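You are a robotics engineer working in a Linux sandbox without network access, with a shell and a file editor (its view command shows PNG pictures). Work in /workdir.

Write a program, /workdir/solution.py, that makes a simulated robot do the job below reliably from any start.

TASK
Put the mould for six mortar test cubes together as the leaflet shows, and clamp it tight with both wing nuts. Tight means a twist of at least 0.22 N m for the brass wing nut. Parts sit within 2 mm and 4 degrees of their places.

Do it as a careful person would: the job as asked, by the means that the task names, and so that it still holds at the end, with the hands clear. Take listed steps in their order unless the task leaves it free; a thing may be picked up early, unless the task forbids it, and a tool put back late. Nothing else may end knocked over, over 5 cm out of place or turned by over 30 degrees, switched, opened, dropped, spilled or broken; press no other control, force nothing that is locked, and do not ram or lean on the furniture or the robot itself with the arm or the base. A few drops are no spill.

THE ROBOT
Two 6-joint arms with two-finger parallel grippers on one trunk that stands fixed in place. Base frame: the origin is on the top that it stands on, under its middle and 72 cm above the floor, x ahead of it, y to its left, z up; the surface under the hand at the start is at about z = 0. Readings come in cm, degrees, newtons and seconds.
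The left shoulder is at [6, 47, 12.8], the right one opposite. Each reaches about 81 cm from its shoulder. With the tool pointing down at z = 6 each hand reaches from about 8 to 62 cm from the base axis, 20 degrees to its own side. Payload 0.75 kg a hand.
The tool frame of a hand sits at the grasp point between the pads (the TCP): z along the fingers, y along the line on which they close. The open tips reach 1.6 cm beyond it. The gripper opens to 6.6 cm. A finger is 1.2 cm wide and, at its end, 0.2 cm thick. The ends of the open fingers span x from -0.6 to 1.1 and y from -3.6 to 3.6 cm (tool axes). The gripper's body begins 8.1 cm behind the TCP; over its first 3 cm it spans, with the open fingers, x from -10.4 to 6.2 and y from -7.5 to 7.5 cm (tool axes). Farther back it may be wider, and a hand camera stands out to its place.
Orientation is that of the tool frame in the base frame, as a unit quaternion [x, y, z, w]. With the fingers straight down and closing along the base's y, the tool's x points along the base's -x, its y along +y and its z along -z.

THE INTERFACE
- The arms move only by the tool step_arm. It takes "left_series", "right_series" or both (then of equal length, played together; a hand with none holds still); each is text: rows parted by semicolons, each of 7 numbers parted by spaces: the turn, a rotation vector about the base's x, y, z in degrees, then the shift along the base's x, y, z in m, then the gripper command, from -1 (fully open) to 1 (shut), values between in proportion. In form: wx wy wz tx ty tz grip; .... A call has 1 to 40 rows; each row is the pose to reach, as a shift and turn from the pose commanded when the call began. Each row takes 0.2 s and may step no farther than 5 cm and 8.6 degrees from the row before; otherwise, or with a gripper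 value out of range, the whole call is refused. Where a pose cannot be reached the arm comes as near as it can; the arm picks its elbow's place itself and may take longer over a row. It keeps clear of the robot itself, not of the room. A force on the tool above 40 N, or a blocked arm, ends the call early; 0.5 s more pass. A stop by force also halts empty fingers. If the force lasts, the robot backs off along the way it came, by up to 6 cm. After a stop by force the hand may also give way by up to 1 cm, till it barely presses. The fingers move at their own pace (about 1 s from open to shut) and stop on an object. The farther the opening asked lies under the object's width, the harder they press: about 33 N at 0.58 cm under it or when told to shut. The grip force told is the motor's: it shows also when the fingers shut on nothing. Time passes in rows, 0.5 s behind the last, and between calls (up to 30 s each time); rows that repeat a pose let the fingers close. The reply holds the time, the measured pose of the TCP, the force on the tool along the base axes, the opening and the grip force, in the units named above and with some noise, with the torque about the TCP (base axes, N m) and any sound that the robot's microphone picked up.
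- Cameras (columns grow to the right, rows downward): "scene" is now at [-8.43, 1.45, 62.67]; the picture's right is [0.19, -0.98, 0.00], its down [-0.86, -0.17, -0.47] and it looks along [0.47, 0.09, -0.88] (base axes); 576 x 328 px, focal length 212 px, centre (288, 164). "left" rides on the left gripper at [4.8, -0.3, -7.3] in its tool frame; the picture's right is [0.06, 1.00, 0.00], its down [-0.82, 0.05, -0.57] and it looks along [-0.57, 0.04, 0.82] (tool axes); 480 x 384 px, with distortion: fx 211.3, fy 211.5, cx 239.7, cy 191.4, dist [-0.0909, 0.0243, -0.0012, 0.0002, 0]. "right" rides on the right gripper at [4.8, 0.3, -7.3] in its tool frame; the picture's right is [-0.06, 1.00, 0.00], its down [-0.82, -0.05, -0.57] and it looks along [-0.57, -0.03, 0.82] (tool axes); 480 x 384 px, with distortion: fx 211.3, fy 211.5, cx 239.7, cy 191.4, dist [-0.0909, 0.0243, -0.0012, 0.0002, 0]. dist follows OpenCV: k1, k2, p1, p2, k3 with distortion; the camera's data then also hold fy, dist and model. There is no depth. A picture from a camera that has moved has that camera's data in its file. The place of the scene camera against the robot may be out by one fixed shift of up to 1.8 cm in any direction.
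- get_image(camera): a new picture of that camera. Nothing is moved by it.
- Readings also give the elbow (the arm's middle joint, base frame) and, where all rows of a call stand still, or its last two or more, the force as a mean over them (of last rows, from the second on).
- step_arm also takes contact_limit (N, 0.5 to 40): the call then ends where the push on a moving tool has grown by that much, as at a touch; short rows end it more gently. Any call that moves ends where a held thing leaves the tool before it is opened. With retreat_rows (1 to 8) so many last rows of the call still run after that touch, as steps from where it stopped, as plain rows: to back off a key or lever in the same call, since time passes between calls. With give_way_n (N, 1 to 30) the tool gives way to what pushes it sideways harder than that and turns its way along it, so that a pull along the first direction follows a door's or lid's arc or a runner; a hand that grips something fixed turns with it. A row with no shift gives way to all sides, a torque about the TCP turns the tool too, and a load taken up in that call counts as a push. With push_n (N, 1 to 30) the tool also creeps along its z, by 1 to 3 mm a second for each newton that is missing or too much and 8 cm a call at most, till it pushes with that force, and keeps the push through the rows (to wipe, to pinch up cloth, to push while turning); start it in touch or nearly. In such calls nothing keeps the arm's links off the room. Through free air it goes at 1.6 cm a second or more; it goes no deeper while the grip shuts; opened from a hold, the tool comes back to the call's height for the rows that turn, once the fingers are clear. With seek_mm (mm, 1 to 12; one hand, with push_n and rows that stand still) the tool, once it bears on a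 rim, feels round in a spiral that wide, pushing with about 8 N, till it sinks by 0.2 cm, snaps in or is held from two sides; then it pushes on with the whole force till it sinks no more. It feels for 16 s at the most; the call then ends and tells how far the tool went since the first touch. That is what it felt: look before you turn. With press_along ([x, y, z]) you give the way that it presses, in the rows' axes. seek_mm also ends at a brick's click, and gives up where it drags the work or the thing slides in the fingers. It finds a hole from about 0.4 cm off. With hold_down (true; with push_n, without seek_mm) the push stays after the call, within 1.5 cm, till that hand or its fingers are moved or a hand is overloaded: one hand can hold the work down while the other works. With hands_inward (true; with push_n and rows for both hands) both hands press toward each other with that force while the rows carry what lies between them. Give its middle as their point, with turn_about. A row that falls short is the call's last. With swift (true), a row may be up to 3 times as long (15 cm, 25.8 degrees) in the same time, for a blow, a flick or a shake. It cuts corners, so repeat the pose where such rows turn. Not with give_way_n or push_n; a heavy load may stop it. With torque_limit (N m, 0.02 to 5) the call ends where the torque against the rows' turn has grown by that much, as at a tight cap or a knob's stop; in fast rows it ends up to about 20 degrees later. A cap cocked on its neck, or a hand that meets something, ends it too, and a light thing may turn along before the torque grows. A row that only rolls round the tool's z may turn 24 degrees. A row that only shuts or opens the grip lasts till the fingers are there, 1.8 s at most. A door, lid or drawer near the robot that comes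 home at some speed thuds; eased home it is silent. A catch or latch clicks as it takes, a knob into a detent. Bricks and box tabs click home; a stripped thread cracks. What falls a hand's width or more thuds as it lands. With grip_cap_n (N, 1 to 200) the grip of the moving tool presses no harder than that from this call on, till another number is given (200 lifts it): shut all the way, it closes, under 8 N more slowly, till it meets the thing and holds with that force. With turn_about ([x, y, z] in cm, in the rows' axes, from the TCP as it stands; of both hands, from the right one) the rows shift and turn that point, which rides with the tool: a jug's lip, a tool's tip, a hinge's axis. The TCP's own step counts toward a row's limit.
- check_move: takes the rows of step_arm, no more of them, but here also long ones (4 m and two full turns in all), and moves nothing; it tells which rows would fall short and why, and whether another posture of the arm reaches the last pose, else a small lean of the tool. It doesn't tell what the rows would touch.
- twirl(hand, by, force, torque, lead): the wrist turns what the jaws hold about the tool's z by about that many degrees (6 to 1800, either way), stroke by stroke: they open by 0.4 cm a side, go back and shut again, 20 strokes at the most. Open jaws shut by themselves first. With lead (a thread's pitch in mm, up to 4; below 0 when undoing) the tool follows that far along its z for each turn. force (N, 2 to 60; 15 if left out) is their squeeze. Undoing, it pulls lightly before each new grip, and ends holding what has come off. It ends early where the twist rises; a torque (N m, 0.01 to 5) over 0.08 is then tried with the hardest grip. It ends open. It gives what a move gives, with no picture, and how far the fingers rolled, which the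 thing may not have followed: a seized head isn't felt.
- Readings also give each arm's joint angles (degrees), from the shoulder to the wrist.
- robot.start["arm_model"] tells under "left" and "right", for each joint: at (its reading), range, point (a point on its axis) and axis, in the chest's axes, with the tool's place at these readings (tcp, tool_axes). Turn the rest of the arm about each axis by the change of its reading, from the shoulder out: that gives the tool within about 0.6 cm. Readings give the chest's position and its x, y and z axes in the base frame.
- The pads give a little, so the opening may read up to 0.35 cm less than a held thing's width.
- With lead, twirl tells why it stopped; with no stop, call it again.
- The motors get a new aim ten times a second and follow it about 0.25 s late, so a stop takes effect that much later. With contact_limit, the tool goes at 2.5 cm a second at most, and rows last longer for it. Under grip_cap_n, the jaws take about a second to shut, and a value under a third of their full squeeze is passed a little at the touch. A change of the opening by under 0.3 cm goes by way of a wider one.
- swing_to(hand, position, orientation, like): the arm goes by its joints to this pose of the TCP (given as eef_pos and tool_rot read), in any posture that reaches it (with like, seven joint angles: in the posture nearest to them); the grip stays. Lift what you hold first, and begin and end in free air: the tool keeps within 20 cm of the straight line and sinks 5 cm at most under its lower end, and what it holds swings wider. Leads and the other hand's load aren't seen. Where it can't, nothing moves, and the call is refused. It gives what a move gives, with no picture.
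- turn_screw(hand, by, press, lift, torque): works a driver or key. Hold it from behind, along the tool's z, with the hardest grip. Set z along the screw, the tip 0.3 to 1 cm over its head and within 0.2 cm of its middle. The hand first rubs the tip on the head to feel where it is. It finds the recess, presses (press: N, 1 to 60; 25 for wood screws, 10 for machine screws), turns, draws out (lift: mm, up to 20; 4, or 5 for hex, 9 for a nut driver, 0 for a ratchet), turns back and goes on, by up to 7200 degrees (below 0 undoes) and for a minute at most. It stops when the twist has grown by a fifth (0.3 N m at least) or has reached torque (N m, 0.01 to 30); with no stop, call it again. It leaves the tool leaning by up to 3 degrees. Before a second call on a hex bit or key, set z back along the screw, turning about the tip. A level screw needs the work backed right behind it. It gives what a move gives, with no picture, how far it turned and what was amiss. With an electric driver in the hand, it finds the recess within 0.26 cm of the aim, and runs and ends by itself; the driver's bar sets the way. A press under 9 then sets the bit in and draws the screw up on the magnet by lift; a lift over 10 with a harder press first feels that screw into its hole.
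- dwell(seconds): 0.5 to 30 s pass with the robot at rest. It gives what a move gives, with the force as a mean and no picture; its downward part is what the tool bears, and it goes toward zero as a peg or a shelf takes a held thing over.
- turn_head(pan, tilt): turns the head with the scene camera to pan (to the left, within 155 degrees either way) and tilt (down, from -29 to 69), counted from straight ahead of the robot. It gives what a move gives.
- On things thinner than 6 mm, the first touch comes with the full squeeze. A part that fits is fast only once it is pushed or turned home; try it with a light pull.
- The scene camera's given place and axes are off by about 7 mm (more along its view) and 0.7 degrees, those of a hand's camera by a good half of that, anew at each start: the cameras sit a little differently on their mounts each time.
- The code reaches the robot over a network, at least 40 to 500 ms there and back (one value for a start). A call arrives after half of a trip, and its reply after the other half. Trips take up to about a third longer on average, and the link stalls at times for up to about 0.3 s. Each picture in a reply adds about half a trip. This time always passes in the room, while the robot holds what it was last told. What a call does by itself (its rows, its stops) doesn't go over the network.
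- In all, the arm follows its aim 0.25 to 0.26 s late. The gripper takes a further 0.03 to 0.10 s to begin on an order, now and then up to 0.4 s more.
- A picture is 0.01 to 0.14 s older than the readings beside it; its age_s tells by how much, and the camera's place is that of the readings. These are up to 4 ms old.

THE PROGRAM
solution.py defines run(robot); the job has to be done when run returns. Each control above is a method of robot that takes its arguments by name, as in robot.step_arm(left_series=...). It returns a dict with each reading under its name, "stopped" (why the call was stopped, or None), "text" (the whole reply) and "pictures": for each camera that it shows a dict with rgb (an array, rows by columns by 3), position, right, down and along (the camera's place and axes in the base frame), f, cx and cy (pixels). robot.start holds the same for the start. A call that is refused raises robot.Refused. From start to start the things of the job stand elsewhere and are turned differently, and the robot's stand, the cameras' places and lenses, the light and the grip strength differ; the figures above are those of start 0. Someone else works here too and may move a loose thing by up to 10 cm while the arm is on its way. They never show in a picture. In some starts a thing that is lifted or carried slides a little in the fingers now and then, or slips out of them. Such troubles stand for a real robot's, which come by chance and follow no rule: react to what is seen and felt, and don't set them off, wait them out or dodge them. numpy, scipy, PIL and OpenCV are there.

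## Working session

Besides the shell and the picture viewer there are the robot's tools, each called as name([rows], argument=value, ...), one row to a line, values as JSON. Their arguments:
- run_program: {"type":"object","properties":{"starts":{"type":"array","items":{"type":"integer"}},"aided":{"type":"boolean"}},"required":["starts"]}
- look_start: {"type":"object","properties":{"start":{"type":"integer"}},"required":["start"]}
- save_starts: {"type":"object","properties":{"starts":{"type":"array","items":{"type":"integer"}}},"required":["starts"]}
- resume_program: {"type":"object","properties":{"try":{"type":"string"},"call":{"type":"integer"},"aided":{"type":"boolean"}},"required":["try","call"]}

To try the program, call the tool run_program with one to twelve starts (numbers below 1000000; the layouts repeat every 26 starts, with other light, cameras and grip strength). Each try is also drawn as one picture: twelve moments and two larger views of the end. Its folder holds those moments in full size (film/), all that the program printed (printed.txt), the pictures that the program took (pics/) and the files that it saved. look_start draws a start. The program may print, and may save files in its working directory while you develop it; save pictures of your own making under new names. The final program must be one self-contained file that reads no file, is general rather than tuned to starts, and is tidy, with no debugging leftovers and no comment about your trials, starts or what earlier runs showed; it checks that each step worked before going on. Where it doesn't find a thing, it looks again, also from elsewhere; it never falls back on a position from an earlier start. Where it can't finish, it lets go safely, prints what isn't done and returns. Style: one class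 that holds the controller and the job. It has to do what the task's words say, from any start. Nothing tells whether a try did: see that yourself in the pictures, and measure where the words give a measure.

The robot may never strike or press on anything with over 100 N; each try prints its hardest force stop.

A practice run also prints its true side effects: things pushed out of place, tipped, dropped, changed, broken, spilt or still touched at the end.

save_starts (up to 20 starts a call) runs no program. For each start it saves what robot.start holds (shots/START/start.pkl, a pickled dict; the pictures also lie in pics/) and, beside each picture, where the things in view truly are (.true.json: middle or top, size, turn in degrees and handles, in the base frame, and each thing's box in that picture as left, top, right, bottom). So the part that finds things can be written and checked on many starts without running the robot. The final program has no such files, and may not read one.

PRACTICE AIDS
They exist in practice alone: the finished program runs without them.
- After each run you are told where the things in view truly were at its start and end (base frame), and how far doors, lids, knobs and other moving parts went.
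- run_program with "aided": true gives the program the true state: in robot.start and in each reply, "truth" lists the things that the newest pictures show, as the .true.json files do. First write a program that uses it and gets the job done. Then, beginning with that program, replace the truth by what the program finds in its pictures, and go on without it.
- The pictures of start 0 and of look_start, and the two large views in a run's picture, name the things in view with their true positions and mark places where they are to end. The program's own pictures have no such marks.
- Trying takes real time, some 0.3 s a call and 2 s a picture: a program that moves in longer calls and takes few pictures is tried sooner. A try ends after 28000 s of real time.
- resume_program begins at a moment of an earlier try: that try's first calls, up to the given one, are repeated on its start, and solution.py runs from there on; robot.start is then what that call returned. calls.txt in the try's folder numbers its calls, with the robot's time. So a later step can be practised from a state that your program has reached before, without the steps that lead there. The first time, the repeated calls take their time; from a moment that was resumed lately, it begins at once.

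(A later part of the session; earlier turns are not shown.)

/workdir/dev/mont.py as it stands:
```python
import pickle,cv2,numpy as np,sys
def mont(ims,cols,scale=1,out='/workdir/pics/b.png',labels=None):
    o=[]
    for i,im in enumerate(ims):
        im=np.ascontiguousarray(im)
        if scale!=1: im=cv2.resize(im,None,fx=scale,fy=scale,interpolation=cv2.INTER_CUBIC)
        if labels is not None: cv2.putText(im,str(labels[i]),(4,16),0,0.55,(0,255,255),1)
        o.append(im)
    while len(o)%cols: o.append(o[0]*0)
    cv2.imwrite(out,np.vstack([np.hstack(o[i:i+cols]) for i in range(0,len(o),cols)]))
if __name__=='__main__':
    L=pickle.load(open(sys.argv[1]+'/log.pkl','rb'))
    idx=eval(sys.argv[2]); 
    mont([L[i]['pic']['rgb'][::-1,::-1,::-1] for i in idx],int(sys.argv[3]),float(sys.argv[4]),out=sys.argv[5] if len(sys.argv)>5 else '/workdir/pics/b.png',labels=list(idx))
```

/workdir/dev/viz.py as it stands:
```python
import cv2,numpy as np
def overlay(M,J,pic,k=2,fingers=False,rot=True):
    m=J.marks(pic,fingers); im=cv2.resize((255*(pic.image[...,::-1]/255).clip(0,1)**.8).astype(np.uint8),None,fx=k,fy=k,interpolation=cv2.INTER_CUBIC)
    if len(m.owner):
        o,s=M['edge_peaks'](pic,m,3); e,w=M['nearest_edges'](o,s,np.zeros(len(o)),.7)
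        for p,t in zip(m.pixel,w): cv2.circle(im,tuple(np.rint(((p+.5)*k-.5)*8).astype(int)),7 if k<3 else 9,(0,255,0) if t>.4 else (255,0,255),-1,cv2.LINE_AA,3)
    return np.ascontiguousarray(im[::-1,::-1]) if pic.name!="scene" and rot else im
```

```bash
cd /workdir; cat src/p2_core.py
```

```text
# ---------------------------------------------------------------------------- the job

WOBBLE = np.repeat([0.08, 0.2 * DEG], 3)
ON_TABLE = np.array([1.2, 1.2, 0.01, 0.001, 0.001, 5 * DEG])
IN_RACK = np.array([0.05, 0.05, 0.02, 0.8 * DEG, 0.2 * DEG, 0.8 * DEG])
IN_HAND = np.array([0.1, 0.06, 0.1, 1.5 * DEG, 2 * DEG, 1.2 * DEG])
SEATED = np.array([0.04, 0.04, 0.02, 0.3 * DEG, 0.3 * DEG, 0.3 * DEG])
SLID = np.array([0.2, 0.06, 0.2, 1.5 * DEG, 6 * DEG, 1.2 * DEG])
ON_STUD = np.array([0.02, 0.02, 0.1, 0.3 * DEG, 0.3 * DEG, 6 * DEG])
NUT_FOOT, STROKE_END, TIGHT_NM = 7.0, 100 * DEG, 0.6
STOCK = {'plate': 1, 'rack': 1, 'middle wall': 1, 'outer wall': 2, 'yoke': 2, 'nut': 2}
PAD, WIDE_OPEN, STEEPEST = np.array([0.3, 0, 1.1]), 6.6, 56


def new_grip(pose, width, pad=PAD, cost=0.0):
    """A way to hold a thing: the tool's pose in the thing's frame."""
    return Record(pose=pose, width=width, opening=min(WIDE_OPEN, width + 1.6), pad=pad, cost=cost)


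def handling(body, pinches, height, leans, pad=PAD, **rest):
    """How a kind of part is held: by a block of it, from above across the first of the pinches, or in any way.

    Over its seat the tool leans by steepest degrees at most; the part is brought to the height over, begins to
    engage at enter and is let go at release; fingers opened to tamp push it on.  Its outline hardly changes in the
    turns rolls, and not at all upside down if it flips.  It comes upright when set down with one of the tilts.
    """
    middle, half = body.mean(0), np.ptp(body, axis=0) / 2
    usual = [new_grip(hand_at(height * Z, (half_turn - 90 * pinches[0][0]) * DEG, lean * DEG) @ level(*-pad),
                      2 * half @ pinches[0], pad) for lean in leans for half_turn in (0, 180)]
    long, other = half > 5, []
    for axis, sign, angle in product(pinches, (1, -1), range(0, 360, 15 if long.any() else 5)):
        ahead = turn(axis * angle * DEG) @ np.roll(axis, 1)
        place = middle - np.clip(4 * ahead, -1, 1) * (half - 1.15).clip(0) * ~long
        for offset in (0, 0.7, -0.7, 1.4, -1.4) if long.any() else (0,):
            pose = frame(np.c_[np.cross(sign * axis, ahead), sign * axis, ahead], place + offset * long)
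            other.append(new_grip(pose @ level(*-PAD), 2 * half @ axis, cost=10 + 10 * abs(offset)))
    return Record(**{'usual': usual, 'other': other, 'height': height, 'flips': False, 'tilts': (0,), **rest})


WALL = handling(block(0.6, 9.5, 5), (X, Z), 3.1, range(-30, 31, 5), steepest=36, over=8.5, enter=1.6, release=-0.2,
                tamp=0.0, rolls=(Y, 2), flips=True)
HANDLING = {
    'middle wall': WALL,
    'outer wall': WALL,
    'partition': handling(block(2.75, 0.3, 5), (X, Y, Z), 3.5, range(0, 46, 3), steepest=47, over=7.8, enter=5.0,
                          release=2.0, tamp=3.0, rolls=(Y, 4), flips=True),
    'yoke': handling(block(7.6, 1.2, 1.8, 0.8), (Y, Z), 1.05, range(0, 31, 5), steepest=36, over=3.6, enter=2.1,
                     release=0.2, tamp=1.4, rolls=(X, 4)),
    'nut': handling(block(2, 0.55, 2.04, 1.24), (X,), 1.7, range(0, 31, 5), 0.45 * Z, steepest=2, over=3.0, enter=1.3,
                    rolls=(X, 12), tilts=(0, 25, -25))}
HANDLING['nut'].other += [new_grip(hand_at(0.75 * Z, (half_turn + yaw) * DEG, lean * DEG) @ level(*-PAD), 1.6,
                                   cost=20 + abs(yaw) / 3)
                          for half_turn, yaw, lean in product((0, 180), range(-30, 31, 15), range(-30, 31, 15))]


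class MouldJob:
    """The controller of both arms, what it believes about the room, and the steps of the job."""

    def __init__(self, robot):
        self.robot = robot
        self.random = np.random.default_rng(0)
        self.state, self.covariance = np.zeros(0), np.zeros((0, 0))
        self.scene_error = self.more_state(np.repeat([0.8, 0.6 * DEG], 3))
        self.arms = {name: self.new_arm(name, side) for name, side in (('left', 1), ('right', -1))}
        self.left, self.right = self.arms.values()
        self.things = []
        self.table_chroma = {}
        self.read(robot.start)

    # ------------------------------------------------------------------------ belief

    def more_state(self, spread):
        span = slice(len(self.state), len(self.state) + len(spread))
        self.state, self.covariance = np.pad(self.state, (0, len(spread))), np.pad(self.covariance, (0, len(spread)))
        self.covariance[span, span] = np.diag(np.square(spread))
        return span

    def new_arm(self, name, side):
        start = self.robot.start
        model, chest = start['arm_model'][name], np.array(start['chest position']) * Z
        tool = frame(Rotation.from_quat(start[name + '_tool_rot']).as_matrix(), start[name + '_eef_pos'])
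        return Record(name=name, side=side, home=np.radians(model['at'])[JOINTS],
                      limits=np.radians(model['range'])[JOINTS], points=np.array(model['point'])[JOINTS] + chest,
                      axes=unit(np.array(model['axis'])[JOINTS]), shoulder=model['point'][1] + chest,
                      home_tool=frame(Rotation.from_matrix(np.transpose(model['tool_axes'])).as_matrix(),
                                      model['tcp'] + chest),
                      mount=inverse(tool) @ camera_frame(start['pictures'][name]),
                      offsets=self.more_state(np.array([1.8, 1.2, 1.2, 3.5, 2.2, 1.8]) * DEG),
                      mount_error=self.more_state([0.3, 0.3, 0.5] + [0.4 * DEG] * 3), wobble=self.more_state(WOBBLE),
                      band=DEAD_BAND, sag=SAG, aim=None, grip=-1.0, seen_from=tool, load=None, hold=None)

    def read(self, reply):
        """Take in a reply; the joint angles are sharpened with the tool's pose, which is read more finely."""
        self.reply = reply
        for name, arm in self.arms.items():
            joints = np.radians(reply[name + '_joint angles'])[JOINTS]
            told = frame(Rotation.from_quat(reply[name + '_tool_rot']).as_matrix(), reply[name + '_eef_pos'])
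            pose, twists = forward(arm, joints)
            weights = np.repeat([0.012, 0.05 * DEG], 3) ** -2.0
            arm.joints = joints + condition(np.zeros(6), np.eye(6) * (0.035 * DEG) ** 2, tool_jacobian(pose, twists),
                                            gap(told, pose), weights)[0]
            arm.opening = reply[name + '_opening']

    def linked(self, pose, jacobian, span):
        """Follow a frame by the small step that a span of the state holds."""
        pose, jacobian = pose @ nudge(self.state[span]), jacobian.copy()
        jacobian[:, span] += adjoint(pose)
        return pose, jacobian

    def locate(self, item):
        """The true pose of a tool or a thing, and its twist for each entry of the state."""
        jacobian = np.zeros((6, len(self.state)))
        if item is None:
            return SAME, jacobian
        if hasattr(item, 'joints'):
            pose, jacobian[:, item.offsets] = forward(item, item.joints + self.state[item.offsets])
            return self.linked(pose, jacobian, item.wobble)
        pose, jacobian = self.locate(item.parent)
        pose, jacobian = self.linked(pose @ item.pivot, jacobian, item.span)
        return pose @ item.rest, jacobian

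    def pose(self, item):
        return self.locate(item)[0]

    def locate_camera(self, picture):
        if picture.arm is None:
            return self.linked(picture.told, np.zeros((6, len(self.state))), picture.error)
        pose, jacobian = self.locate(picture.arm)
        return self.linked(pose @ picture.arm.mount, jacobian, picture.arm.mount_error)

    def new_thing(self, kind, parent, pose, spread):
        thing = Record(number=len(self.things), kind=kind, shape=SHAPES[kind], span=self.more_state(np.zeros(6)),
                       rested=None, rank=0, waits=kind in HANDLING)
        self.things.append(thing)
        self.put(thing, parent, pose, spread)
        return thing

    def put(self, thing, parent, pose, spread, pivot=None):
        """Believe afresh that a thing has this pose on its parent, unsure by spread about the pivot."""
        pivot = level(*pose[:3, 3]) if pivot is None else pivot
        thing.parent, thing.pivot, thing.rest, thing.lost = parent, pivot, inverse(pivot) @ pose, False
        self.state[thing.span] = self.covariance[thing.span] = self.covariance[:, thing.span] = 0
        self.doubt(thing.span, spread)

    def lose(self, thing):
        """Break off the present attempt, since a thing is not where it is believed to be."""
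        self.put(thing, None, self.pose(thing), ON_TABLE)
        thing.lost = True
        for arm in self.arms.values():
            arm.load = None if arm.load is thing else arm.load
        raise InterruptedError(f'the {thing.kind} is not where it should be')

    def doubt(self, span, spread, axes=np.eye(3)):
        root = np.kron(np.eye(2), axes) * spread
        self.covariance[span, span] += root @ root.T

    def all_of(self, kind):
        return [thing for thing in self.things if thing.kind == kind]

    # ------------------------------------------------------------------------ seeing

    def snap(self, arm=None):
        """A new picture from an arm's camera, or from the scene camera."""
        name = arm.name if arm else 'scene'
        data = self.robot.get_image(camera=name)['pictures'][name]
        lens = Record(fx=data['f'], fy=data.get('fy', data['f']), cx=data['cx'], cy=data['cy'],
                      distortion=np.array(data.get('dist', np.zeros(5)), float))
        picture = Record(arm=arm, lens=lens, told=camera_frame(data), error=self.scene_error, subject=None,
                         image=cv2.GaussianBlur(data['rgb'].astype(np.float32), (0, 0), 0.6))
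        if arm:
            arm.joints = backward(arm, picture.told @ inverse(arm.mount), arm.joints)
        for each in self.arms.values():
            self.age_wobble(each)
        height, width = picture.image.shape[:2]
        pixels = np.mgrid[4:width:8, 4:height:8].reshape(2, -1).T
        colours = picture.image[pixels[:, 1], pixels[:, 0]]
        red, blue = chroma(colours).T
        wood = self.on_bench(ground(lens, picture.told, pixels, 0)) & (colours.max(1) > 70)
        wood &= (-0.5 < blue) & (blue < -0.06) & (-0.06 < red) & (red < 0.32)
        if wood.sum() > 40:
            self.table_chroma[name] = np.median(chroma(colours[wood]), 0)
        picture.table = self.table_chroma.get(name, np.array([0.1, -0.18]))
        picture.hands = [part for each in self.arms.values() if each is not arm for part in self.hand(each)]
        return picture

    def age_wobble(self, arm):
        """The part of a hand's error that the joint offsets leave over fades as the hand moves on."""
        tool = forward(arm, arm.joints)[0]
        kept = np.exp(-np.linalg.norm(gap(tool, arm.seen_from) * np.repeat([1, 15], 3)) / 20 - 0.005)
        arm.seen_from = tool
        self.state[arm.wobble] *= kept
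        self.covariance[arm.wobble] *= kept
        self.covariance[:, arm.wobble] *= kept
        self.doubt(arm.wobble, WOBBLE * np.sqrt(1 - kept ** 2))

    @staticmethod
    def on_bench(points):
        return (points[..., 0] > -3) & (points[..., 0] < 60) & (np.abs(points[..., 1]) < 62)

    def hand(self, arm):
        tool, jacobian = self.locate(arm)
        return [(body, pose, jacobian) for body, pose in hand_bodies(tool, arm.opening)]

    def marks(self, picture, with_fingers=False):
        """Points on the edges that the picture should show, and how each moves with the state."""
        camera, camera_jacobian = self.locate_camera(picture)
        things = [thing for thing in self.things if not thing.lost]
        bodies = [(thing.shape, *self.locate(thing)) for thing in things]
        fingers = self.hand(picture.arm)[:2] if picture.arm else []
        blockers = bodies + fingers + picture.hands
        subjects = [(thing.number, body) for thing, body in zip(things, bodies)
                    if picture.subject in (None, thing.number, self.family(thing.number))]
        size, columns = np.array(picture.image.shape[1::-1]), []
        for owner, (body, pose, jacobian) in subjects + [(-1, finger) for finger in fingers if with_fingers]:
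            view = inverse(camera) @ pose
            eye = inverse(view)[:3, 3]
            points = body.point + body.radius[:, None] * unit(np.cross(body.along, eye - body.point))
            rays, seen = unit(eye - points), apply(view, points)
            facing = np.c_[(body.face * rays).sum(1), (body.other_face * rays).sum(1)]
            pixels = project(picture.lens, seen)
            tangents = (project(picture.lens, apply(view, points + 0.01 * body.along)) - pixels) * 100
            wanted = np.arange(len(points)) * 0.618 % 1 < np.linalg.norm(tangents, axis=1) * body.spacing / 4
            wanted &= (body.radius != 0) | (facing.max(1, initial=0) > 0.05) | (owner < 0)
            i = np.flatnonzero(wanted & (seen[:, 2] > 2) & ((pixels > 4) & (pixels < size - 5)).all(1))
            outline = (body.radius[i] != 0) | (facing[i].min(1, initial=0) < 0)
            outward = np.where((outline & (body.kind[i] != HOLE))[:, None], body.face[i], 0) + body.other_face[i]
            outward = np.where(body.radius[i, None] != 0, points[i] - body.point[i], outward)
            outward = body.face[i] if owner < 0 else outward
            slopes = np.stack([project(picture.lens, apply(view, points[i] + 0.001 * axis)) - pixels[i]
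                               for axis in np.eye(3)], -1) * 1000
            normals = unit(tangents[i, ::-1] * (1, -1))
            gradients = np.einsum('np,npi->ni', normals, slopes)
            signs = np.sign((gradients * outward).sum(1, keepdims=True) + 1e-12)
            gradients, points = signs * gradients @ pose[:3, :3].T, apply(pose, points[i])
            columns.append((np.full(len(i), owner), body.number[i] + 1000 * len(columns), body.kind[i],
                            np.full(len(i), body.colour), outline, points, seen[i, 2], pixels[i], normals * signs,
                            np.c_[gradients, np.cross(points, gradients)] @ (jacobian - camera_jacobian)))
        names = 'owner', 'edge', 'kind', 'colour', 'outline', 'point', 'depth', 'pixel', 'normal', 'rows'
        marks = Record(**{name: np.concatenate(column) for name, column in zip(names, zip(*columns))})
        keep = np.ones(len(marks.owner), bool)
        for body, pose, _ in blockers:
            i, local = np.flatnonzero(keep & (marks.owner >= 0)), inverse(pose)
            keep[i] = ~hidden(body, apply(local, camera[:3, 3]), apply(local, marks.point[i]))
        i = np.flatnonzero(keep)
        a, b = i[cKDTree(marks.pixel[i]).query_pairs(5, output_type='ndarray')].T
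        apart = np.abs(((marks.pixel[a] - marks.pixel[b]) * marks.normal[a]).sum(1))
        clash = (marks.edge[a] != marks.edge[b]) & (np.abs((marks.normal[a] * marks.normal[b]).sum(1)) > 0.95)
        clash &= (apart > 0.25) & (apart < 2.8)
        crowded = np.isin(np.arange(len(keep)), np.r_[a[clash], b[clash]])
        keep &= ~crowded | marks.outline
        _, which, counts = np.unique(marks.edge * keep, return_inverse=True, return_counts=True)
        noise = np.where(crowded, 1.0, 0.25) + (0.015 * picture.lens.fx / marks.depth) ** 2
        marks.weight = 1 / noise / np.maximum(1, counts[which] / 4)
        marks.say = np.where(marks.outline, 1, 0.4) / np.maximum(1, counts[which] / 4)
        marks.blur = (0.035 * picture.lens.fx / marks.depth)[:, None]
        return Record(**{name: column[keep] for name, column in vars(marks).items()})

    def family(self, owner):
        """The number of the thing that carries this one, or its own."""
        parent = self.things[owner].parent if owner >= 0 else None
        return getattr(parent, 'number', owner)

    def lock_on(self, picture, marks, reach):
        """Move the state to where the marks meet edges, one rigid group after the other."""
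        offsets, scores = edge_peaks(picture, marks, reach)
        offsets = offsets + (marks.rows @ self.state)[:, None]
        families = np.array([self.family(owner) for owner in range(len(self.things))] + [-1])[marks.owner]
        groups = sorted((families == f for f in set(families)), key=lambda group: -group.sum())
        groups += [(marks.owner == owner) for owner in set(marks.owner) if self.family(owner) != owner]
        mean, covariance = self.state, self.covariance
        for group in groups:
            i = np.flatnonzero(group)
            i = i[::1 + len(i) // 400]
            if len(i) < 8:
                continue
            rows, guess = marks.rows[i], mean
            root = np.linalg.cholesky(covariance + 1e-11 * np.eye(len(mean)))
            spread = rows @ root
            if (spread ** 2).sum(1).mean() > 0.8:
                columns = np.arange(scores.shape[1]) + np.rint(2 * rows @ (mean - self.state))[:, None].astype(int)
                shifted = np.take_along_axis(scores[i], columns.clip(0, scores.shape[1] - 1), 1)
                shifted[(columns < 0) | (columns >= scores.shape[1])] = 0
                guess = mean + root @ best_guess(spread, shifted, reach, self.random)
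            for width in (2.0, 1.4, 1.0):
                values, trust = nearest_edges(offsets[i], scores[i], rows @ guess, width)
                guess, narrower = condition(mean, covariance, rows, values, trust * marks.weight[i] / width ** 2 / 2)
            if trust.mean() > 0.42:
                mean, covariance = guess, narrower
        self.state = mean

    def match(self, picture, start, with_fingers):
        """The belief that a picture leads to from a first guess, and how well each thing's edges are then met."""
        mean, covariance, self.state = self.state, self.covariance, start
        result = Record(state=mean, covariance=covariance, merit=-np.inf, spread=0,
                        shown=np.zeros(len(self.things) + 1), support=np.zeros(len(self.things) + 1))
        marks = self.marks(picture, with_fingers)
        if len(marks.owner) >= 8:
            result.spread = np.percentile(np.sqrt(((marks.rows @ covariance) * marks.rows).sum(1)), 98)
        if result.spread > 0.9:
            self.lock_on(picture, marks, int(np.clip(3.5 * result.spread + 3, 6, 45)))
        for widths in ((2.0, 1.5, 1.2), (1.2, 1.0, 0.8), (0.8, 0.7)):
            marks = self.marks(picture, with_fingers)
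            if len(marks.owner) < 8:
                break
            offsets, scores = edge_peaks(picture, marks, 4)
            offsets = offsets + (marks.rows @ self.state)[:, None]
            slots, count = marks.owner % len(result.shown), len(result.shown)
            result.shown = np.bincount(slots, minlength=count)
            for width in widths:
                values, trust = nearest_edges(offsets, scores, marks.rows @ self.state, width)
                near = nearest_edges(offsets, scores, marks.rows @ self.state, np.hypot(width, marks.blur))[1]
                result.support = np.bincount(slots, near * marks.say, count) / np.bincount(slots, marks.say, count).clip(1)
                accepted = ((result.support > 0.4) & (result.shown >= 8))[slots]
                self.state, result.covariance = condition(mean, covariance, marks.rows, values,
                                                          trust * marks.weight * accepted)
            result.state, result.merit = self.state, ((trust - 0.45) * marks.say).sum()
        self.state = mean
        return result

    def fit(self, picture, thing=None, with_fingers=False):
        """Update the belief from a picture; with a thing, from several first guesses and only if that is met."""
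        self.seen = self.match(picture, self.state, with_fingers)
        for tries in range(12 if thing and self.seen.spread > 1.5 else 0):
            if self.seen.support[thing.number] > 0.76 or tries > 2 and thing is not self.plate and self.met(thing):
                break
            start = self.random.multivariate_normal(self.state, self.covariance, check_valid='ignore')
            self.seen = max(self.seen, self.match(picture, start, with_fingers), key=lambda result: result.merit)
        if thing is None or self.met(thing):
            self.state, self.covariance = self.seen.state, self.seen.covariance

    def look(self, arm, thing=None, with_fingers=False):
        picture = self.snap(arm)
        self.fit(picture, thing, with_fingers)
        return picture

    def keep(self, picture, thing):
        """Make a hand camera's picture usable for one thing after the hand has moved on."""
        picture.told, picture.error = self.locate_camera(picture)[0], self.more_state(WOBBLE)
        picture.hands, picture.arm, picture.subject = picture.hands + self.hand(picture.arm)[:2], None, thing.number
        return picture

    def choose(self, pictures, thing, parent, poses, spread, pivot=None, needed=0):
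        """Believe that the thing has that one of the poses which fits the pictures best, if as well as needed."""
        state, covariance = self.state, self.covariance
        outcomes = [(-np.inf, state, covariance, thing.pivot, thing.rest, self.seen)]
        for pose in poses:
            self.state, self.covariance, seen = state.copy(), covariance.copy(), []
            self.put(thing, parent, pose, spread, pose @ level(*thing.shape.middle) if pivot is None else pivot)
            for picture in pictures:
                self.fit(picture)
                seen.append(self.seen)
            shown = sum(each.shown for each in seen)
            support = sum(each.support * each.shown for each in seen) / shown.clip(1)
            outcomes.append(((shown * (support - 0.45))[self.kin(thing)].sum(), self.state, self.covariance,
                             thing.pivot, thing.rest, Record(shown=shown, support=support)))
        best = max(outcomes, key=lambda outcome: outcome[0])
        self.note('choose', thing.kind, np.array([outcome[0] for outcome in outcomes[1:]]).round().astype(int), best[-1].support[thing.number], float(needed))
        best = best if best[-1].support[thing.number] >= needed else outcomes[0]
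        _, self.state, self.covariance, thing.pivot, thing.rest, self.seen = best

    def kin(self, thing):
        """The numbers of a thing and of those that it carries."""
        return [each.number for each in self.things if each is thing or each.parent is thing]

    def met(self, thing):
        """Whether the last picture showed the thing, with what it carries, where it is believed to be."""
        kin = self.kin(thing)
        enough = [0.49 if self.things[number].shape.colour in ('shiny', 'grey') else 0.68 for number in kin]
        return self.seen.shown[kin].sum() >= 12 and self.seen.shown[kin] @ (self.seen.support[kin] - enough) > 0

    def view_for(self, picture, kind):
        """A picture's camera, and a mask of what has the colour of a kind of thing and is not yet explained."""
        camera, colour = self.locate_camera(picture)[0], SHAPES[kind].colour
        mask = likeness('bright' if colour == 'shiny' else colour, picture.image, picture.table).astype(np.float32)
        solid = (mask > 0.5).astype(np.uint8)
        if kind == 'rack':
            brush = np.ones((round(3.3 * picture.lens.fx / max(camera[2, 3], 10)) | 1,) * 2, np.uint8)
            solid[cv2.dilate(cv2.morphologyEx(solid, cv2.MORPH_OPEN, brush), brush) > 0] = 0
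        if kind == 'nut':
            _, blobs, sizes, centres = cv2.connectedComponentsWithStats(solid)
            depths = apply(inverse(camera), ground(picture.lens, camera, np.nan_to_num(centres), 1))[:, 2]
            solid[(sizes[:, cv2.CC_STAT_AREA] * (depths / picture.lens.fx) ** 2 > 16)[blobs]] = 0
        for thing in self.all_of(kind):
            points = apply(inverse(camera) @ self.pose(thing), thing.shape.cloud)
            points = points[points[:, 2] > 0.5 * np.linalg.norm(points, axis=1)]
            if len(points) and not thing.lost:
                outline = cv2.convexHull(project(picture.lens, points).round().astype(np.int32))
                for image in (mask, solid):
                    cv2.polylines(cv2.fillConvexPoly(image, outline, 0), [outline], True, 0, 2)
        return Record(lens=picture.lens, camera=camera, pixels=np.argwhere(solid)[:, ::-1],
                      mask=cv2.GaussianBlur(np.pad(mask[1:-1, 1:-1], 1), (0, 0), 0.7))

    def seeds(self, views, height, near):
        """Points that the masks cover: at a height for one view, at any height for several."""
        seeds = [np.zeros((0, 3))]
        for view in views:
            heights = height if len(views) == 1 else self.random.uniform(0.2, 7.5, 30000)
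            if len(view.pixels):
                seeds.append(ground(view.lens, view.camera, self.random.choice(view.pixels, 30000), heights))
        seeds = self.random.permutation(np.vstack(seeds))
        seeds = seeds[self.on_bench(seeds) & (near is None or np.hypot(*(seeds[:, :2] - near[:2]).T) < 18)][:30000]
        if len(views) > 1 and len(seeds):
            cover = sum(sample(view.mask, project(view.lens, apply(inverse(view.camera), seeds))[None])[0]
                        for view in views)
            seeds = seeds[np.argsort(-cover.round(), kind='stable')]
        return seeds[:5000]

    def search(self, pictures, kind, near=None, tumbled=False):
        """Likely poses of a kind of thing, best first, each with its score; one picture finds it only on the table."""
        body, views = SHAPES[kind], [self.view_for(picture, kind) for picture in pictures]
        middles, aloft = np.mean(body.blocks, 1), tumbled and len(views) > 1
        seeds = self.seeds(views, body.half.min() if tumbled else middles[:, 2].mean(), near)
        if not len(seeds):
            return []
        rests = CUBE_TURNS[np.abs(CUBE_TURNS[:, 2]) @ body.half < 3] if tumbled else np.eye(3)[None]
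        rotations = Rotation.from_rotvec(self.random.uniform(-np.pi, np.pi, (len(seeds), 1)) * Z).as_matrix()
        rotations = rotations @ self.random.choice(rests, len(seeds))
        centres = seeds + (rotations @ (body.middle - self.random.choice(middles, len(seeds)))[..., None])[..., 0]
        levers = np.sqrt((body.half ** 2).sum() - body.half ** 2)
        steps = (1.5, 1.0, 0.6, 0.4, 0.25, 0.15)
        for step in (*np.repeat(steps, 1 + aloft), 0):
            lowest = (rotations[:, 2] @ (body.corners - body.middle).T).min(1)
            centres[:, 2] = np.maximum(centres[:, 2] * aloft, -lowest)
            origins = centres - rotations @ body.middle
            scores = np.mean([contrast(view, body.blocks, rotations, origins) for view in views], 0)
            extents = (rotations * body.half @ np.swapaxes(rotations, 1, 2)).reshape(-1, 9)
            best = distinct(scores * self.on_bench(centres), np.c_[centres, extents * aloft],
                            np.median(body.half) / 2 if aloft else 2.2)
            found = [(scores[i], frame(rotations[i], origins[i])) for i in best]
            jitter = self.random.normal(size=(100 * len(best), 6)) * step
            jitter[:len(best)] = 0
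            centres, rotations = np.tile(centres[best], (100, 1)) + jitter[:, :3], np.tile(rotations[best], (100, 1, 1))
            turns = jitter[:, 3:] / levers if aloft else jitter[:, 5:] * rotations[:, 2] * 1.5 / body.half.max()
            rotations = rotations @ Rotation.from_rotvec(turns).as_matrix()
        return found
```

```bash
cd /workdir; cat dev/ev.sh dev/lg.sh; cat dev/wrap.py; ls runs/030_start215 | head; ls runs/030_start215/ov | wc -l; dev/ev.sh 030_start215 130 260 | cut -c1-230
```

```text
#!/bin/bash
# ev.sh RUN FROM TO [width]: events only
/workdir/dev/lg.sh $1 $2 $3 400 | grep -v " see \| mv .*\] $\|leads\| found \| chose \| choose " | sed -E 's/ t[0-9]+ / /; s/stopped in row [0-9]+ \((left|right) hand\): //; s/ \(the readings.*//; s/; the commanded.*//; s/ err \[[^]]*\]//' | cut -c1-${4:-130}
#!/bin/bash
# lg.sh RUN FROM TO : compact log
awk -v a=$2 -v b=$3 '$1+0>=a && $1+0<=b' /workdir/runs/$1/log.txt | sed -E 's/ dq \[[^]]*\]//; s/ [0-9.]+s jump \[[^]]*\]//; s/ +/ /g; s/\[ /[/g; s/([ [-])0\./\1./g' | cut -c1-${4:-210}
"""dev-only: builds the program from src/, adds logging, overlays, checkpoints"""
import os
os.environ['OMP_NUM_THREADS']=os.environ['OPENBLAS_NUM_THREADS']='1'
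import sys,pickle,time,glob,traceback,copy
sys.path.insert(0,'/workdir/dev')
SRC=''.join(open(f).read() for f in sorted(glob.glob('/workdir/src/p*.py')))
exec(compile(SRC,'built.py','exec'))
from viz import overlay
cv2.setNumThreads(1)
np.set_printoptions(precision=2,suppress=True,linewidth=250,floatmode='fixed')
D6=np.repeat([1,DEG],3)
ALL={**SHAPES,'f1':FINGERS[1],'f-1':FINGERS[-1],'gripper':GRIPPER,'trunk':TRUNK}; IDS={id(v):k for k,v in ALL.items()}
class P(pickle.Pickler):
    def persistent_id(s,o):
        if id(o) in IDS: return IDS[id(o)]
        if isinstance(o,np.ndarray) and o.dtype==np.float32 and o.ndim==3: return 'image'
class U(pickle.Unpickler):
    def persistent_load(s,k): return ALL.get(k)
def save(o,f): P(open(f,'wb')).dump(o)
def unsave(f): return U(open(f,'rb')).load()
class Proxy:
    def __init__(s,r): s.r=r; s.n=0; s.start=r.start; s.Refused=r.Refused; s.last=None; s.truth=r.start.get('truth')
    def __getattr__(s,k):
        def f(**kw):
            s.n+=1; o=getattr(s.r,k)(**kw); s.last=o
            if k=='check_move': print(s.n,'CHECK',o['text'][:200].replace('\n',' '),file=open('checks.txt','a'))
            pass; s.truth=o.get('truth') or s.truth; return o
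        return f
def upgrade(s):
    for t in s.things:
        t.shape=SHAPES[t.kind]; t.__dict__.setdefault('rested',None); t.__dict__.setdefault('rank',0); t.__dict__.setdefault('waits',t.kind in HANDLING and getattr(t.parent,'kind','')!='plate')
    for a in s.arms.values(): a.__dict__.setdefault('hold',None)
class Dev(MouldJob):
    SKIP=('robot','log','reply','drops')
    drops=()
    def __init__(s,robot,resume=None):
        open('built.py','w').write(SRC); os.makedirs('ov',exist_ok=True); s.log=open('log.txt','w',buffering=1); p=Proxy(robot)
        if resume:
            d=unsave(resume); d=d[0] if isinstance(d,tuple) else d; p.n=d.pop('calls'); s.__dict__.update(d); s.robot=p; s.reply=robot.start; upgrade(s)
            p.start=dict(p.start); p.start['head pan, tilt']=getattr(s,'head',None) or p.start['head pan, tilt']
        else: super().__init__(p); s.head=robot.start['head pan, tilt']
    def note(s,*a): print(s.robot.n,'t%.0f'%s.reply.get('clock',0),*[('%.2f'%x if isinstance(x,float) else str(np.array(x)).replace('\n','') if isinstance(x,list) else x) for x in a],file=s.log)
    def dump(s): return dict({k:v for k,v in s.__dict__.items() if k not in s.SKIP and not callable(v)},calls=s.robot.n)
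    def checkpoint(s,label):
        s.send(s.left,[s.left.aim]*2)
        save(s.dump(),f'{label}.pkl'); s.note('CHECKPOINT',label)
    def play(s,arm,path,**k):
        if arm.load and path and s.drops and s.drops[0][0]==arm.load.kind and not k.get('pressing') and len(s.drops[0])>2:
            # dev only: open the fingers after some cm of path, as a stand-in for a slip
            pts=np.array([forward(arm,q)[0][:3,3] for q in [arm.joints]+path]); d=np.cumsum(np.linalg.norm(np.diff(pts,axis=0),axis=1))
            if d[-1]>=s.drops[0][1]:
                n=int(np.searchsorted(d,s.drops[0][1]))+1; how=s.drops.pop(0); super().play(arm,path[:n]); s.note('INDUCED DROP',str(how),s.pose(arm)[:3,3])
                t=arm.load; arm.load=None
                if len(how)>2: s.move(arm,level(*how[2][:3])@about(s.pose(t)[:3,3],s.pose(t)[:3,:3]@np.radians(how[2][3:]))@s.pose(arm))
                s.set_fingers(arm,min(6.6,arm.hold.grip.width+.8)); s.send(arm,[arm.aim]*3); s.set_fingers(arm,0); s.lose(t)
            s.drops[0][1]-=d[-1]
        o=super().play(arm,path,**k)
        if path:
            r=s.reply; s.note(' mv',arm.name[0],len(path),'P' if k.get('pressing') else '','at',s.pose(arm)[:3,3],'err',gap(forward(arm,arm.joints)[0],forward(arm,path[-1])[0])/D6,'dq',(arm.joints-path[-1])/DEG,'F',r[arm.name+'_contact_force'],o or '')
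        return o
    def send(s,arm,aims,**k):
        # dev only: (kind, cm) or (kind, cm, ) opens the fingers on the move, as a stand-in for a slip
        if arm.load and s.drops: s.drops.sort(key=lambda d:d[0]!=arm.load.number) if isinstance(s.drops[0][0],int) else None
        if arm.load and s.drops and len(s.drops[0])==2 and s.drops[0][0] in (arm.load.kind,arm.load.number):
            pts=np.array([forward(arm,q)[0][:3,3] for q in [arm.aim]+list(aims)]); d=np.cumsum(np.linalg.norm(np.diff(pts,axis=0),axis=1))
            if d[-1]>=s.drops[0][1] and len(aims)>8:
                n=min(int(np.searchsorted(d,s.drops[0][1])),len(aims)-3); how=s.drops.pop(0); aims=aims[:n+3]; key=arm.name+'_series'
                a=s.series(arm,aims,1.0)[key].split(';'); b=s.series(arm,aims,grip_command(arm.hold.grip.width+.7))[key].split(';')
                s.read(s.robot.step_arm(**{key:';'.join(a[:n]+b[n:]+b[-1:]*2)})); arm.aim=aims[-1]; s.note('INDUCED DROP',str(how),s.pose(arm)[:3,3])
                return super().send(arm,[arm.aim]*6)
            s.drops[0][1]-=d[-1]
        return super().send(arm,aims,**k)
    def read(s,reply):
        super().read(reply)
        if hasattr(s,'things') and reply.get('text') and any(w in reply['text'] for w in('sound','short','heard','thud','click')): s.note('TEXT',[l for l in reply['text'].split('\n') if any(w in l for w in('sound','short','heard','thud','click'))].__repr__()[:400])
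    def lose(s,t):
        s.note('LOST',t.kind,t.number,s.pose(t)[:3,3],[f.name for f in traceback.extract_stack()[-6:-1]],s.reply.get('stopped')); (print(s.robot.n,'lost',t.kind[:4],traceback.extract_stack()[-2].name,end='; ') if traceback.extract_stack()[-2].name!='send' else print('drop',end='; ')); super().lose(t)
    def snap(s,arm=None):
        p=super().snap(arm); p.name=arm.name if arm else 'scene'; p.n=s.robot.n; p.rgb=cv2.imencode('.png',s.robot.last['pictures'][p.name]['rgb'])[1]; return p
    def sup(s): return ' '.join('%s%d:%.0f/%d'%(t.kind[:2],t.number,100*s.seen.support[t.number],s.seen.shown[t.number]) for t in s.things if s.seen.shown[t.number]>=12)
    def fit(s,pic,thing=None,with_fingers=False):
        if getattr(s,'choosing',0): return super().fit(pic,thing,with_fingers)
        t0=time.process_time(); T0=s.locate_camera(pic)[0]
        save((s.dump(),pic,thing,with_fingers,s.robot.truth),f'ov/{pic.n:04d}.pkl')
        super().fit(pic,thing,with_fingers)
        held=[f'{a.name[0]}-held {s.state[a.load.span]/D6}' for a in s.arms.values() if a.load]
        s.note(' see',pic.name[0],'%.1fs'%(time.process_time()-t0),'jump',gap(s.locate_camera(pic)[0],T0)/D6,s.sup(),*held,'NOTMET' if thing and not s.met(thing) else '')
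        cv2.imwrite(f'ov/{pic.n:04d}.jpg',overlay(globals(),s,pic,2,with_fingers),[1,88])
    def choose(s,pics,thing,parent,poses,spread,pivot=None,needed=0):
        save((s.dump(),pics,thing,(parent,poses,spread),s.robot.truth),f'ov/{pics[-1].n:04d}{"c" if pivot is None else "s"}.pkl'); t0=time.process_time()
        s.choosing=1; super().choose(pics,thing,parent,poses,spread,pivot,needed); s.choosing=0
        s.note(' chose','%.1fs'%(time.process_time()-t0),s.sup())
        for pic in pics: cv2.imwrite(f'ov/{pic.n:04d}{"" if pivot is None else "s"}.jpg',overlay(globals(),s,pic,2),[1,88])
def go(robot,fn,resume=None,drops=()):
    J=Dev(robot,resume); J.drops=[list(d) for d in drops]
    try: fn(J)
    except Exception: print(" < ".join(f.name for f in traceback.extract_tb(sys.exc_info()[2])[::-1]),repr(sys.exc_info()[1])); J.note('EXC',traceback.format_exc())
    print('end call',J.robot.n,'t%.0f'%J.reply['clock'],'cpu%.0f'%time.process_time())
def load(path):
    """offline: the job as it was just before a picture was fitted (or pictures chosen from)"""
    o=unsave(path); J=MouldJob.__new__(MouldJob); J.__dict__.update(o[0]); J.note=print; J.truth=o[-1]; upgrade(J); pic=o[1]
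    if isinstance(pic,dict):
        pic=Record(**pic); pic.arm=J.arms.get(pic.arm); pic.error=J.scene_error; pic.subject=None; pic.name=pic.arm.name if pic.arm else 'scene'
        pic.hands=[part for each in J.arms.values() if each is not pic.arm for part in J.hand(each)]
    for p in pic if isinstance(pic,list) else [pic]: p.image=cv2.GaussianBlur(cv2.imdecode(p.rgb,1).astype(np.float32),(0,0),0.6)
    return (J,pic)+tuple(o[2:-1])
def which_start(): return int(os.getcwd().split('start')[-1]) if 'start' in os.getcwd() else os.getcwd()
def which(robot):
    for n in range(40):
        s=pickle.load(open(f'/workdir/shots/{n}/start.pkl','rb'))
        if np.abs(np.array(s['pictures']['scene']['position'])-robot.start['pictures']['scene']['position']).max()<.02: return n
built.py
calls.txt
checks.txt
film.png
log.txt
ov
printed.txt
ready.pkl
solution.py
walls.pkl
424
130 CHECKPOINT walls
130 plan partition right .35 5.50 .00 right .05 5.50 .00 True [33.09 -9.26 1.01]
139 grip partition 5.42 [-.01 -.07 -.07 .09 -.18 .12]
144 INDUCED DROP [2, np.float64(11.557593869275914)] [27.45 -21.48 13.90]
145 LOST partition 2 [27.44 -21.75 9.54] ['move' 'play' 'play' 'send' 'send'] None
160 chosen True .54 [.99 -.03 -.13 23.73 .01 .99 -.14 -31.25 .14 .14 .98 .24]
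160 flat? .54 [.99 -.03 -.13 23.73 .01 .99 -.14 -31.25 .14 .14 .98 .24]
162 plan partition right 11.39 5.50 .00 right .02 5.50 .00 True [33.10 -9.23 1.01]
167 LOST partition 2 [23.11 -32.12 .18] ['fit_partitions' 'fill' 'mount' 'fetch' 'take'] None
181 chosen True .51 [.98 -.11 -.16 23.28 .12 .99 .00 -32.52 .16 -.02 .99 -.05]
181 flat? .51 [.98 -.11 -.16 23.28 .12 .99 .00 -32.52 .16 -.02 .99 -.05]
183 plan partition right 9.45 5.50 .00 right .03 5.50 .00 True [33.09 -9.24 1.00]
193 grip partition .00 [.04 -.04 .01 .27 .12 -.31]
194 LOST partition 2 [22.88 -32.87 -.16] ['fit_partitions' 'fill' 'mount' 'fetch' 'take'] None
210 chosen True .66 [1.00 .02 -.03 22.72 -.02 .99 .11 -32.97 .03 -.10 .99 .07]
210 flat? .66 [1.00 .02 -.03 22.72 -.02 .99 .11 -32.97 .03 -.10 .99 .07]
212 plan partition right 6.72 5.50 .00 right .03 5.50 .00 True [33.08 -9.25 1.00]
221 grip partition .00 [.01 -.04 -.03 .15 -.02 .21]
222 LOST partition 2 [22.87 -32.95 .01] ['fit_partitions' 'fill' 'mount' 'fetch' 'take'] None
237 chosen True .68 [1.00 -.02 .09 22.35 .01 .99 .10 -32.88 -.09 -.10 .99 -.15]
237 flat? .68 [1.00 -.02 .09 22.35 .01 .99 .10 -32.88 -.09 -.10 .99 -.15]
238 plan partition right 8.11 5.50 .00 right .03 5.50 .00 True [33.06 -9.24 1.00]
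247 grip partition .00 [.01 .09 .07 -.28 .17 -.08]
248 LOST partition 2 [22.37 -32.90 -.19] ['fit_partitions' 'fill' 'mount' 'fetch' 'take'] None
```

```bash
cd /workdir; dev/lg.sh 030_start215 145 168 330; cat dev/show.py; ls runs/030_start215/ov | grep "^01[4-6]"; mkdir -p pics; python3 dev/show.py 030_start215 155,158,160,167 2 0.6
```

```text
145 t261 LOST partition 2 [27.44 -21.75 9.54] ['move' 'play' 'play' 'send' 'send'] None
146 t264 mv l 10 at [24.95 21.95 33.78] err [-.05 -.05 -.21 .24 .36 -.43] F [-8.00 10.00 -13.70] 
148 t271 mv r 28 at [25.03 -21.94 33.99] err [.02 .06 -.02 -.11 .02 .15] F [8.00 13.10 12.40] 
150 t272 choose plate [120 120 -44 120] .87 .00
150 t272 chose 1.6s pl0:87/60 pa3:83/12 pa4:78/12 pa6:86/12 pa7:86/12 pa8:84/12 pa9:84/12 mi10:88/66 ou11:89/78 ou12:88/74 yo13:78/33 yo14:77/32 nu15:81/13 nu16:83/17
152 t276 see s pl0:87/60 pa3:83/12 pa4:79/12 pa6:84/12 pa7:86/12 pa8:84/12 pa9:78/12 mi10:88/66 ou11:89/78 ou12:88/74 yo13:78/33 yo14:78/32 nu15:85/13 nu16:85/17 
152 t276 leads [[.55 27.47 -21.74 2.00] [.78 -.40 -4.34 2.75] [.79 -.91 3.86 2.75] [.70 56.78 23.15 2.75] [.69 59.07 23.44 2.75] [.77 57.02 37.25 2.50] [.70 59.38 37.85 2.50]]
154 t284 mv r 30 at [28.35 -27.16 13.27] err [-.04 .04 -.09 .03 .32 -.08] F [.40 2.20 7.40] 
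156 t286 see r pl0:81/54 pa3:75/41 pa4:86/38 pa5:88/27 pa6:85/82 pa7:86/36 pa8:87/49 pa9:87/19 mi10:74/31 ou11:82/105 ou12:83/71 nu15:71/12 nu16:82/17 
157 t290 mv r 13 at [27.91 -21.06 14.28] err [-.14 .01 -.32 -.37 -.12 -.02] F [-8.20 -10.20 -4.60] 
158 t290 see r pl0:90/58 pa3:85/31 pa4:85/42 pa5:82/28 pa6:81/36 pa7:82/28 pa8:81/33 pa9:80/26 mi10:87/75 ou12:89/181 yo13:90/112 yo14:90/30 
159 t294 mv r 13 at [21.87 -21.64 13.82] err [-.07 .07 .48 .83 -.25 .10] F [7.40 12.40 1.00] 
160 t294 see r pl0:90/69 pa3:86/37 pa4:82/36 pa5:81/36 pa7:83/29 pa8:78/28 pa9:77/28 mi10:89/131 ou11:89/122 yo13:90/78 yo14:87/43 
160 t294 found [[.52 18.98 -17.09 3.03] [.48 19.10 -15.09 2.56] [.47 19.58 -15.24 2.63] [.47 19.13 -15.72 4.40]]
160 t294 choose partition [-46 -32 -46 -34 -39 -48 -35 -48 -39 -38 -37 -34 -41 -45 -42 -45 14 -15 -17 -9 -9 0 -8 -8 -9] .54 .00
160 t294 chose 7.0s pa2:54/155
160 t294 chosen True .54 [.99 -.03 -.13 23.73 .01 .99 -.14 -31.25 .14 .14 .98 .24]
160 t294 flat? .54 [.99 -.03 -.13 23.73 .01 .99 -.14 -31.25 .14 .14 .98 .24]
161 t294 see r pl0:90/67 pa2:28/35 pa3:86/37 pa4:81/36 pa5:81/36 pa7:83/29 pa8:81/25 pa9:80/28 mi10:89/122 ou11:89/120 yo13:88/75 yo14:88/41 
162 t294 plan partition right 11.39 5.50 .00 right .02 5.50 .00 True [33.10 -9.23 1.01]
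164 t313 mv r 35 at [22.17 -31.58 11.33] err [-.00 .05 -.12 -.17 .24 .11] F [-.30 2.00 7.50] 
165 t313 see r pl0:80/61 pa2:60/34 pa3:74/51 pa4:89/32 pa5:89/25 pa6:86/41 pa7:83/20 pa8:87/16 pa9:83/14 mi10:83/77 ou11:88/68 ou12:85/84 yo13:86/68 nu15:77/15 nu16:86/16 
166 t317 mv r 7 at [21.99 -32.58 8.34] err [.02 -.03 -.07 -.08 .22 -.12] F [1.40 .40 7.50] 
167 t317 see r pl0:73/56 pa2:45/95 pa3:72/41 pa4:89/32 pa5:89/26 pa6:87/103 pa7:88/21 mi10:80/75 ou11:83/27 yo13:90/62 nu15:85/15 nu16:86/16 NOTMET
167 t317 LOST partition 2 [23.11 -32.12 .18] ['fit_partitions' 'fill' 'mount' 'fetch' 'take'] None
"""show.py RUN 'n1,n2' cols scale [crop x0,y0,x1,y1 in the upright 2x overlay]"""
import sys,cv2,numpy as np; sys.path.insert(0,'/workdir/dev')
from mont import mont
r=sys.argv[1]; ns=[int(x) for x in sys.argv[2].split(',')]
ims=[cv2.imread(f'/workdir/runs/{r}/ov/{n:04d}.jpg') for n in ns]
ims=[np.pad(i,((0,max(0,768-i.shape[0])),(0,0),(0,0)))[:,(i.shape[1]-960)//2:][:,:960] for i in ims]
if len(sys.argv)>5: x0,y0,x1,y1=eval(sys.argv[5]); ims=[i[y0:y1,x0:x1] for i in ims]
mont(ims,int(sys.argv[3]),float(sys.argv[4]),labels=ns)
0140.jpg
0140.pkl
0142.jpg
0142.pkl
0150.jpg
0150c.pkl
0152.jpg
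0152.pkl
0156.jpg
0156.pkl
0158.jpg
0158.pkl
0160.jpg
0160.pkl
0160c.pkl
0161.jpg
0161.pkl
0165.jpg
0165.pkl
0167.jpg
0167.pkl[ WARN:0@0.018] global loadsave.cpp:275 findDecoder imread_('/workdir/runs/030_start215/ov/0155.jpg'): can't open/read file: check file path/integrity
Traceback (most recent call last):
  File "/workdir/dev/show.py", line 6, in <module>
    ims=[np.pad(i,((0,max(0,768-i.shape[0])),(0,0),(0,0)))[:,(i.shape[1]-960)//2:][:,:960] for i in ims]
                                ^^^^^^^
AttributeError: 'NoneType' object has no attribute 'shape'
```

```bash
cd /workdir; grep -n "^def \|^class \|^[A-Z_, ]* = " src/p1_geometry.py | cut -c1-150 | tr '\n' ';' | sed 's/def //g'; echo; sed -n '/^def likeness/,/^def distinct/p' src/p1_geometry.py; sed -n '/^def distinct/,/^$/p' src/p1_geometry.py
```

```text
17:DEG = np.pi / 180;18:X, Y, Z = np.eye(3);19:SAME = np.eye(4);24:unit(v):;28:frame(rotation, place=(0, 0, 0)):;34:turn(vector):;38:turn_vector(rotation):;42:spin(vector):;46:level(x=0.0, y=0.0, z=0.0, yaw=0.0):;50:both_ways(x, y, z):;54:about(point, vector):;59:nudge(step):;63:inverse(pose):;67:apply(pose, points):;71:gap(goal, pose):;76:angle_between(pose, other):;80:adjoint(pose):;88:heading(pose):;92:tilt_of(tool):;97:wrap(angle):;101:ramp(value, low, high):;105:DOWN = spin(np.pi * Y);106:CUBE_TURNS = Rotation.create_group('O').as_matrix();109:hand_at(place, yaw, lean=0.0):;116:EDGE, HOLE, ROD = range(3);119:edge(a, b, face, other_face, kind=EDGE, radius=0.0):;128:ring(centre, radius, kind=EDGE):;137:rod(x, y, low, high, radius, kind=ROD):;141:prism(outline, low, high, axes=np.eye(3), foot=True):;158:rectangle(x, y):;162:box(low, high):;166:block(x, y, high, low=0.0, at=(0, 0)):;170:shape(colour, edges, solids, blocks=(), halo=-0.015):;186:PLATE_TOP, WALL_HEIGHT,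 STUD_TOP, PIN_TOP = 1.0, 5.0, 8.1, 2.6;187:STUD_Y, WALL_X, YOKE_FOOT = 10.8, 6.2, 5.2;188:GROOVES = (-8.4, -2.8, 2.8, 8.4);189:RACK_PLACES = list(product((-4.3, 4.3), (-6.3, -2.1, 2.1, 6.3)));190:RACK_FLOOR, RACK_TOP = 0.4, 1.6;191:UPRIGHT = np.array([X, Z, -Y]);194:plate_shape():;206:wall_shape(colour, half, hole, both_sides):;221:partition_shape():;235:rack_shape():;239:yoke_shape():;245:nut_shape():;256:finger_shape(side):;270:SHAPES = {'plate': plate_shape(), 'rack': rack_shape(), 'partition': partition_shape(), 'yoke': yoke_shape(),;273:FINGERS = {side: finger_shape(side) for side in (1, -1)};274:GRIPPER = shape('black', [], [box((-3.5, -7.5, -22), (6.2, 7.5, -8.1)), box((-10.4, -2.5, -20), (0, 2.5, -8.1)),;276:TRUNK = shape('black', [], [block(4, 4, 30), block(6, 6, 13, at=(6, 47)), block(6, 6, 13, at=(6, -47))]);279:hand_bodies(tool, opening):;283:cloud_of(bodies):;287:room(bodies, others):;301:camera_frame(data):;306:project(lens, points):;317:ground(lens, camera, pixels, height):;325:sample(image, pixels, method=cv2.INTER_LINEAR):;330:hidden(body, eye, points):;344:chroma(rgb):;349:likeness(colour, rgb, table):;369:contrast(view, blocks, rotations, origins):;391:distinct(scores, features, apart, count=14):;400:edge_peaks(picture, marks, reach):;422:best_guess(spread, scores, reach, random):;440:nearest_edges(offsets, scores, expected, width):;447:condition(mean, covariance, rows, values, weights):;457:JOINTS = [0, 1, 3, 4, 5, 6];458:DEAD_BAND = np.array([0.15, 1.1, 0.32, 0.11, 0.19, 0.17]) * DEG;459:SAG = np.array([0, -1.2, -0.25, 0, 0, 0]) * DEG;460:WRIST_LENGTH, WRIST_REACH, NEAREST = 19.97, 57.0, 17.5;463:forward(arm, joints):;474:tool_jacobian(pose, twists):;478:backward(arm, goal, joints):;491:wrist_from_shoulder(arm, pose):;495:bearing(arm, pose):;500:hand_angles(arm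, pose):;507:usual_posture(arm, joints):;513:usual_joints(arm, pose):;520:within_limits(arm, pose):;526:grip_command(opening):;530:eased(steps):;536:line(arm, start, goal, pace):;
def likeness(colour, rgb, table):
    """From 0 to 1: how well pixels have a named colour, judged against the table's chroma."""
    if colour == 'black':
        return ramp(rgb.max(-1), 95, 65)
    red, blue = np.moveaxis(chroma(rgb) - table, -1, 0)
    if colour == 'blue':
        return ramp(blue - red, 0.48, 0.7) * ramp(blue, 0.15, 0.3)
    if colour == 'green':
        return ramp(-red - blue, 0.12, 0.35) * ramp(-red, 0.12, 0.25)
    if colour == 'red':
        return ramp(red + 0.5 * blue, 0.22, 0.45) * ramp(red, 0.2, 0.35)
    if colour == 'shiny':
        return ramp(np.abs(blue - red - 0.15), 0.55, 0.4) * ramp(red + blue, -0.35, -0.2) * ramp(rgb.max(-1), 35, 60)
    if colour == 'bright':
        return likeness('grey', rgb, table) * ramp(rgb.max(-1) / np.median(rgb[rgb.max(-1) > 70].max(-1)), 0.6, 0.85)
    if colour == 'brass':
        return ramp(-blue, 0.1, 0.28) * ramp(red, -0.2, -0.08) * ramp(red, 0.6, 0.45)
    return ramp(blue - red, 0.05, 0.17) * ramp(blue - red, 0.7, 0.5) * ramp(blue, -0.02, 0.05)


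def contrast(view, blocks, rotations, origins):
    """For each pose: by how much the view's mask is stronger inside the blocks' outline than outside."""
    points, inner, outer, faces = [], [], [], []
    for corners in blocks:
        middle, half = corners.mean(0), np.ptp(corners, axis=0) / 2
        for i, j, k in ((0, 1, 2), (0, 2, 1), (1, 2, 0)):
            count = int(np.ceil(half[k] / 1.3))
            for a, b, step in product((1, -1), (1, -1), (np.arange(count) + 0.5) * 2 / count - 1):
                pair = np.array([a * np.eye(3)[i], b * np.eye(3)[j]])
                points.append(middle + (pair.sum(0) + step * np.eye(3)[k]) * half)
                inner.append(points[-1] - pair.sum(0) * np.minimum(half * 0.9, 0.6))
                outer.append(points[-1] + pair.sum(0) * min(0.8, 0.4 + half[:2].min() / 2))
                faces.append(pair * half[k] / count)
    eyes = np.einsum('nji,nj->ni', rotations, view.camera[:3, 3] - origins)
    facing = np.einsum('mfi,nmi->nmf', faces, eyes[:, None] - points)
    weight = (facing[..., 0] * facing[..., 1] < 0) * np.abs(faces).sum((1, 2))
    turned = np.swapaxes(view.camera[:3, :3].T @ rotations, 1, 2)
    offset = ((origins - view.camera[:3, 3]) @ view.camera[:3, :3])[:, None]
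    inside, outside = (sample(view.mask, project(view.lens, np.array(p) @ turned + offset)) for p in (inner, outer))
    return ((inside - 0.7 * outside) * weight).sum(1) / (weight.sum(1) + 1e-9)


def distinct(scores, features, apart, count=14):
def distinct(scores, features, apart, count=14):
    """Indices of the best scores whose features lie apart."""
    best, left = [], np.argsort(-scores)
    while len(left) and len(best) < count:
        best.append(left[0])
        left = left[np.linalg.norm(features[left] - features[left[0]], axis=1) > apart]
    return best
```

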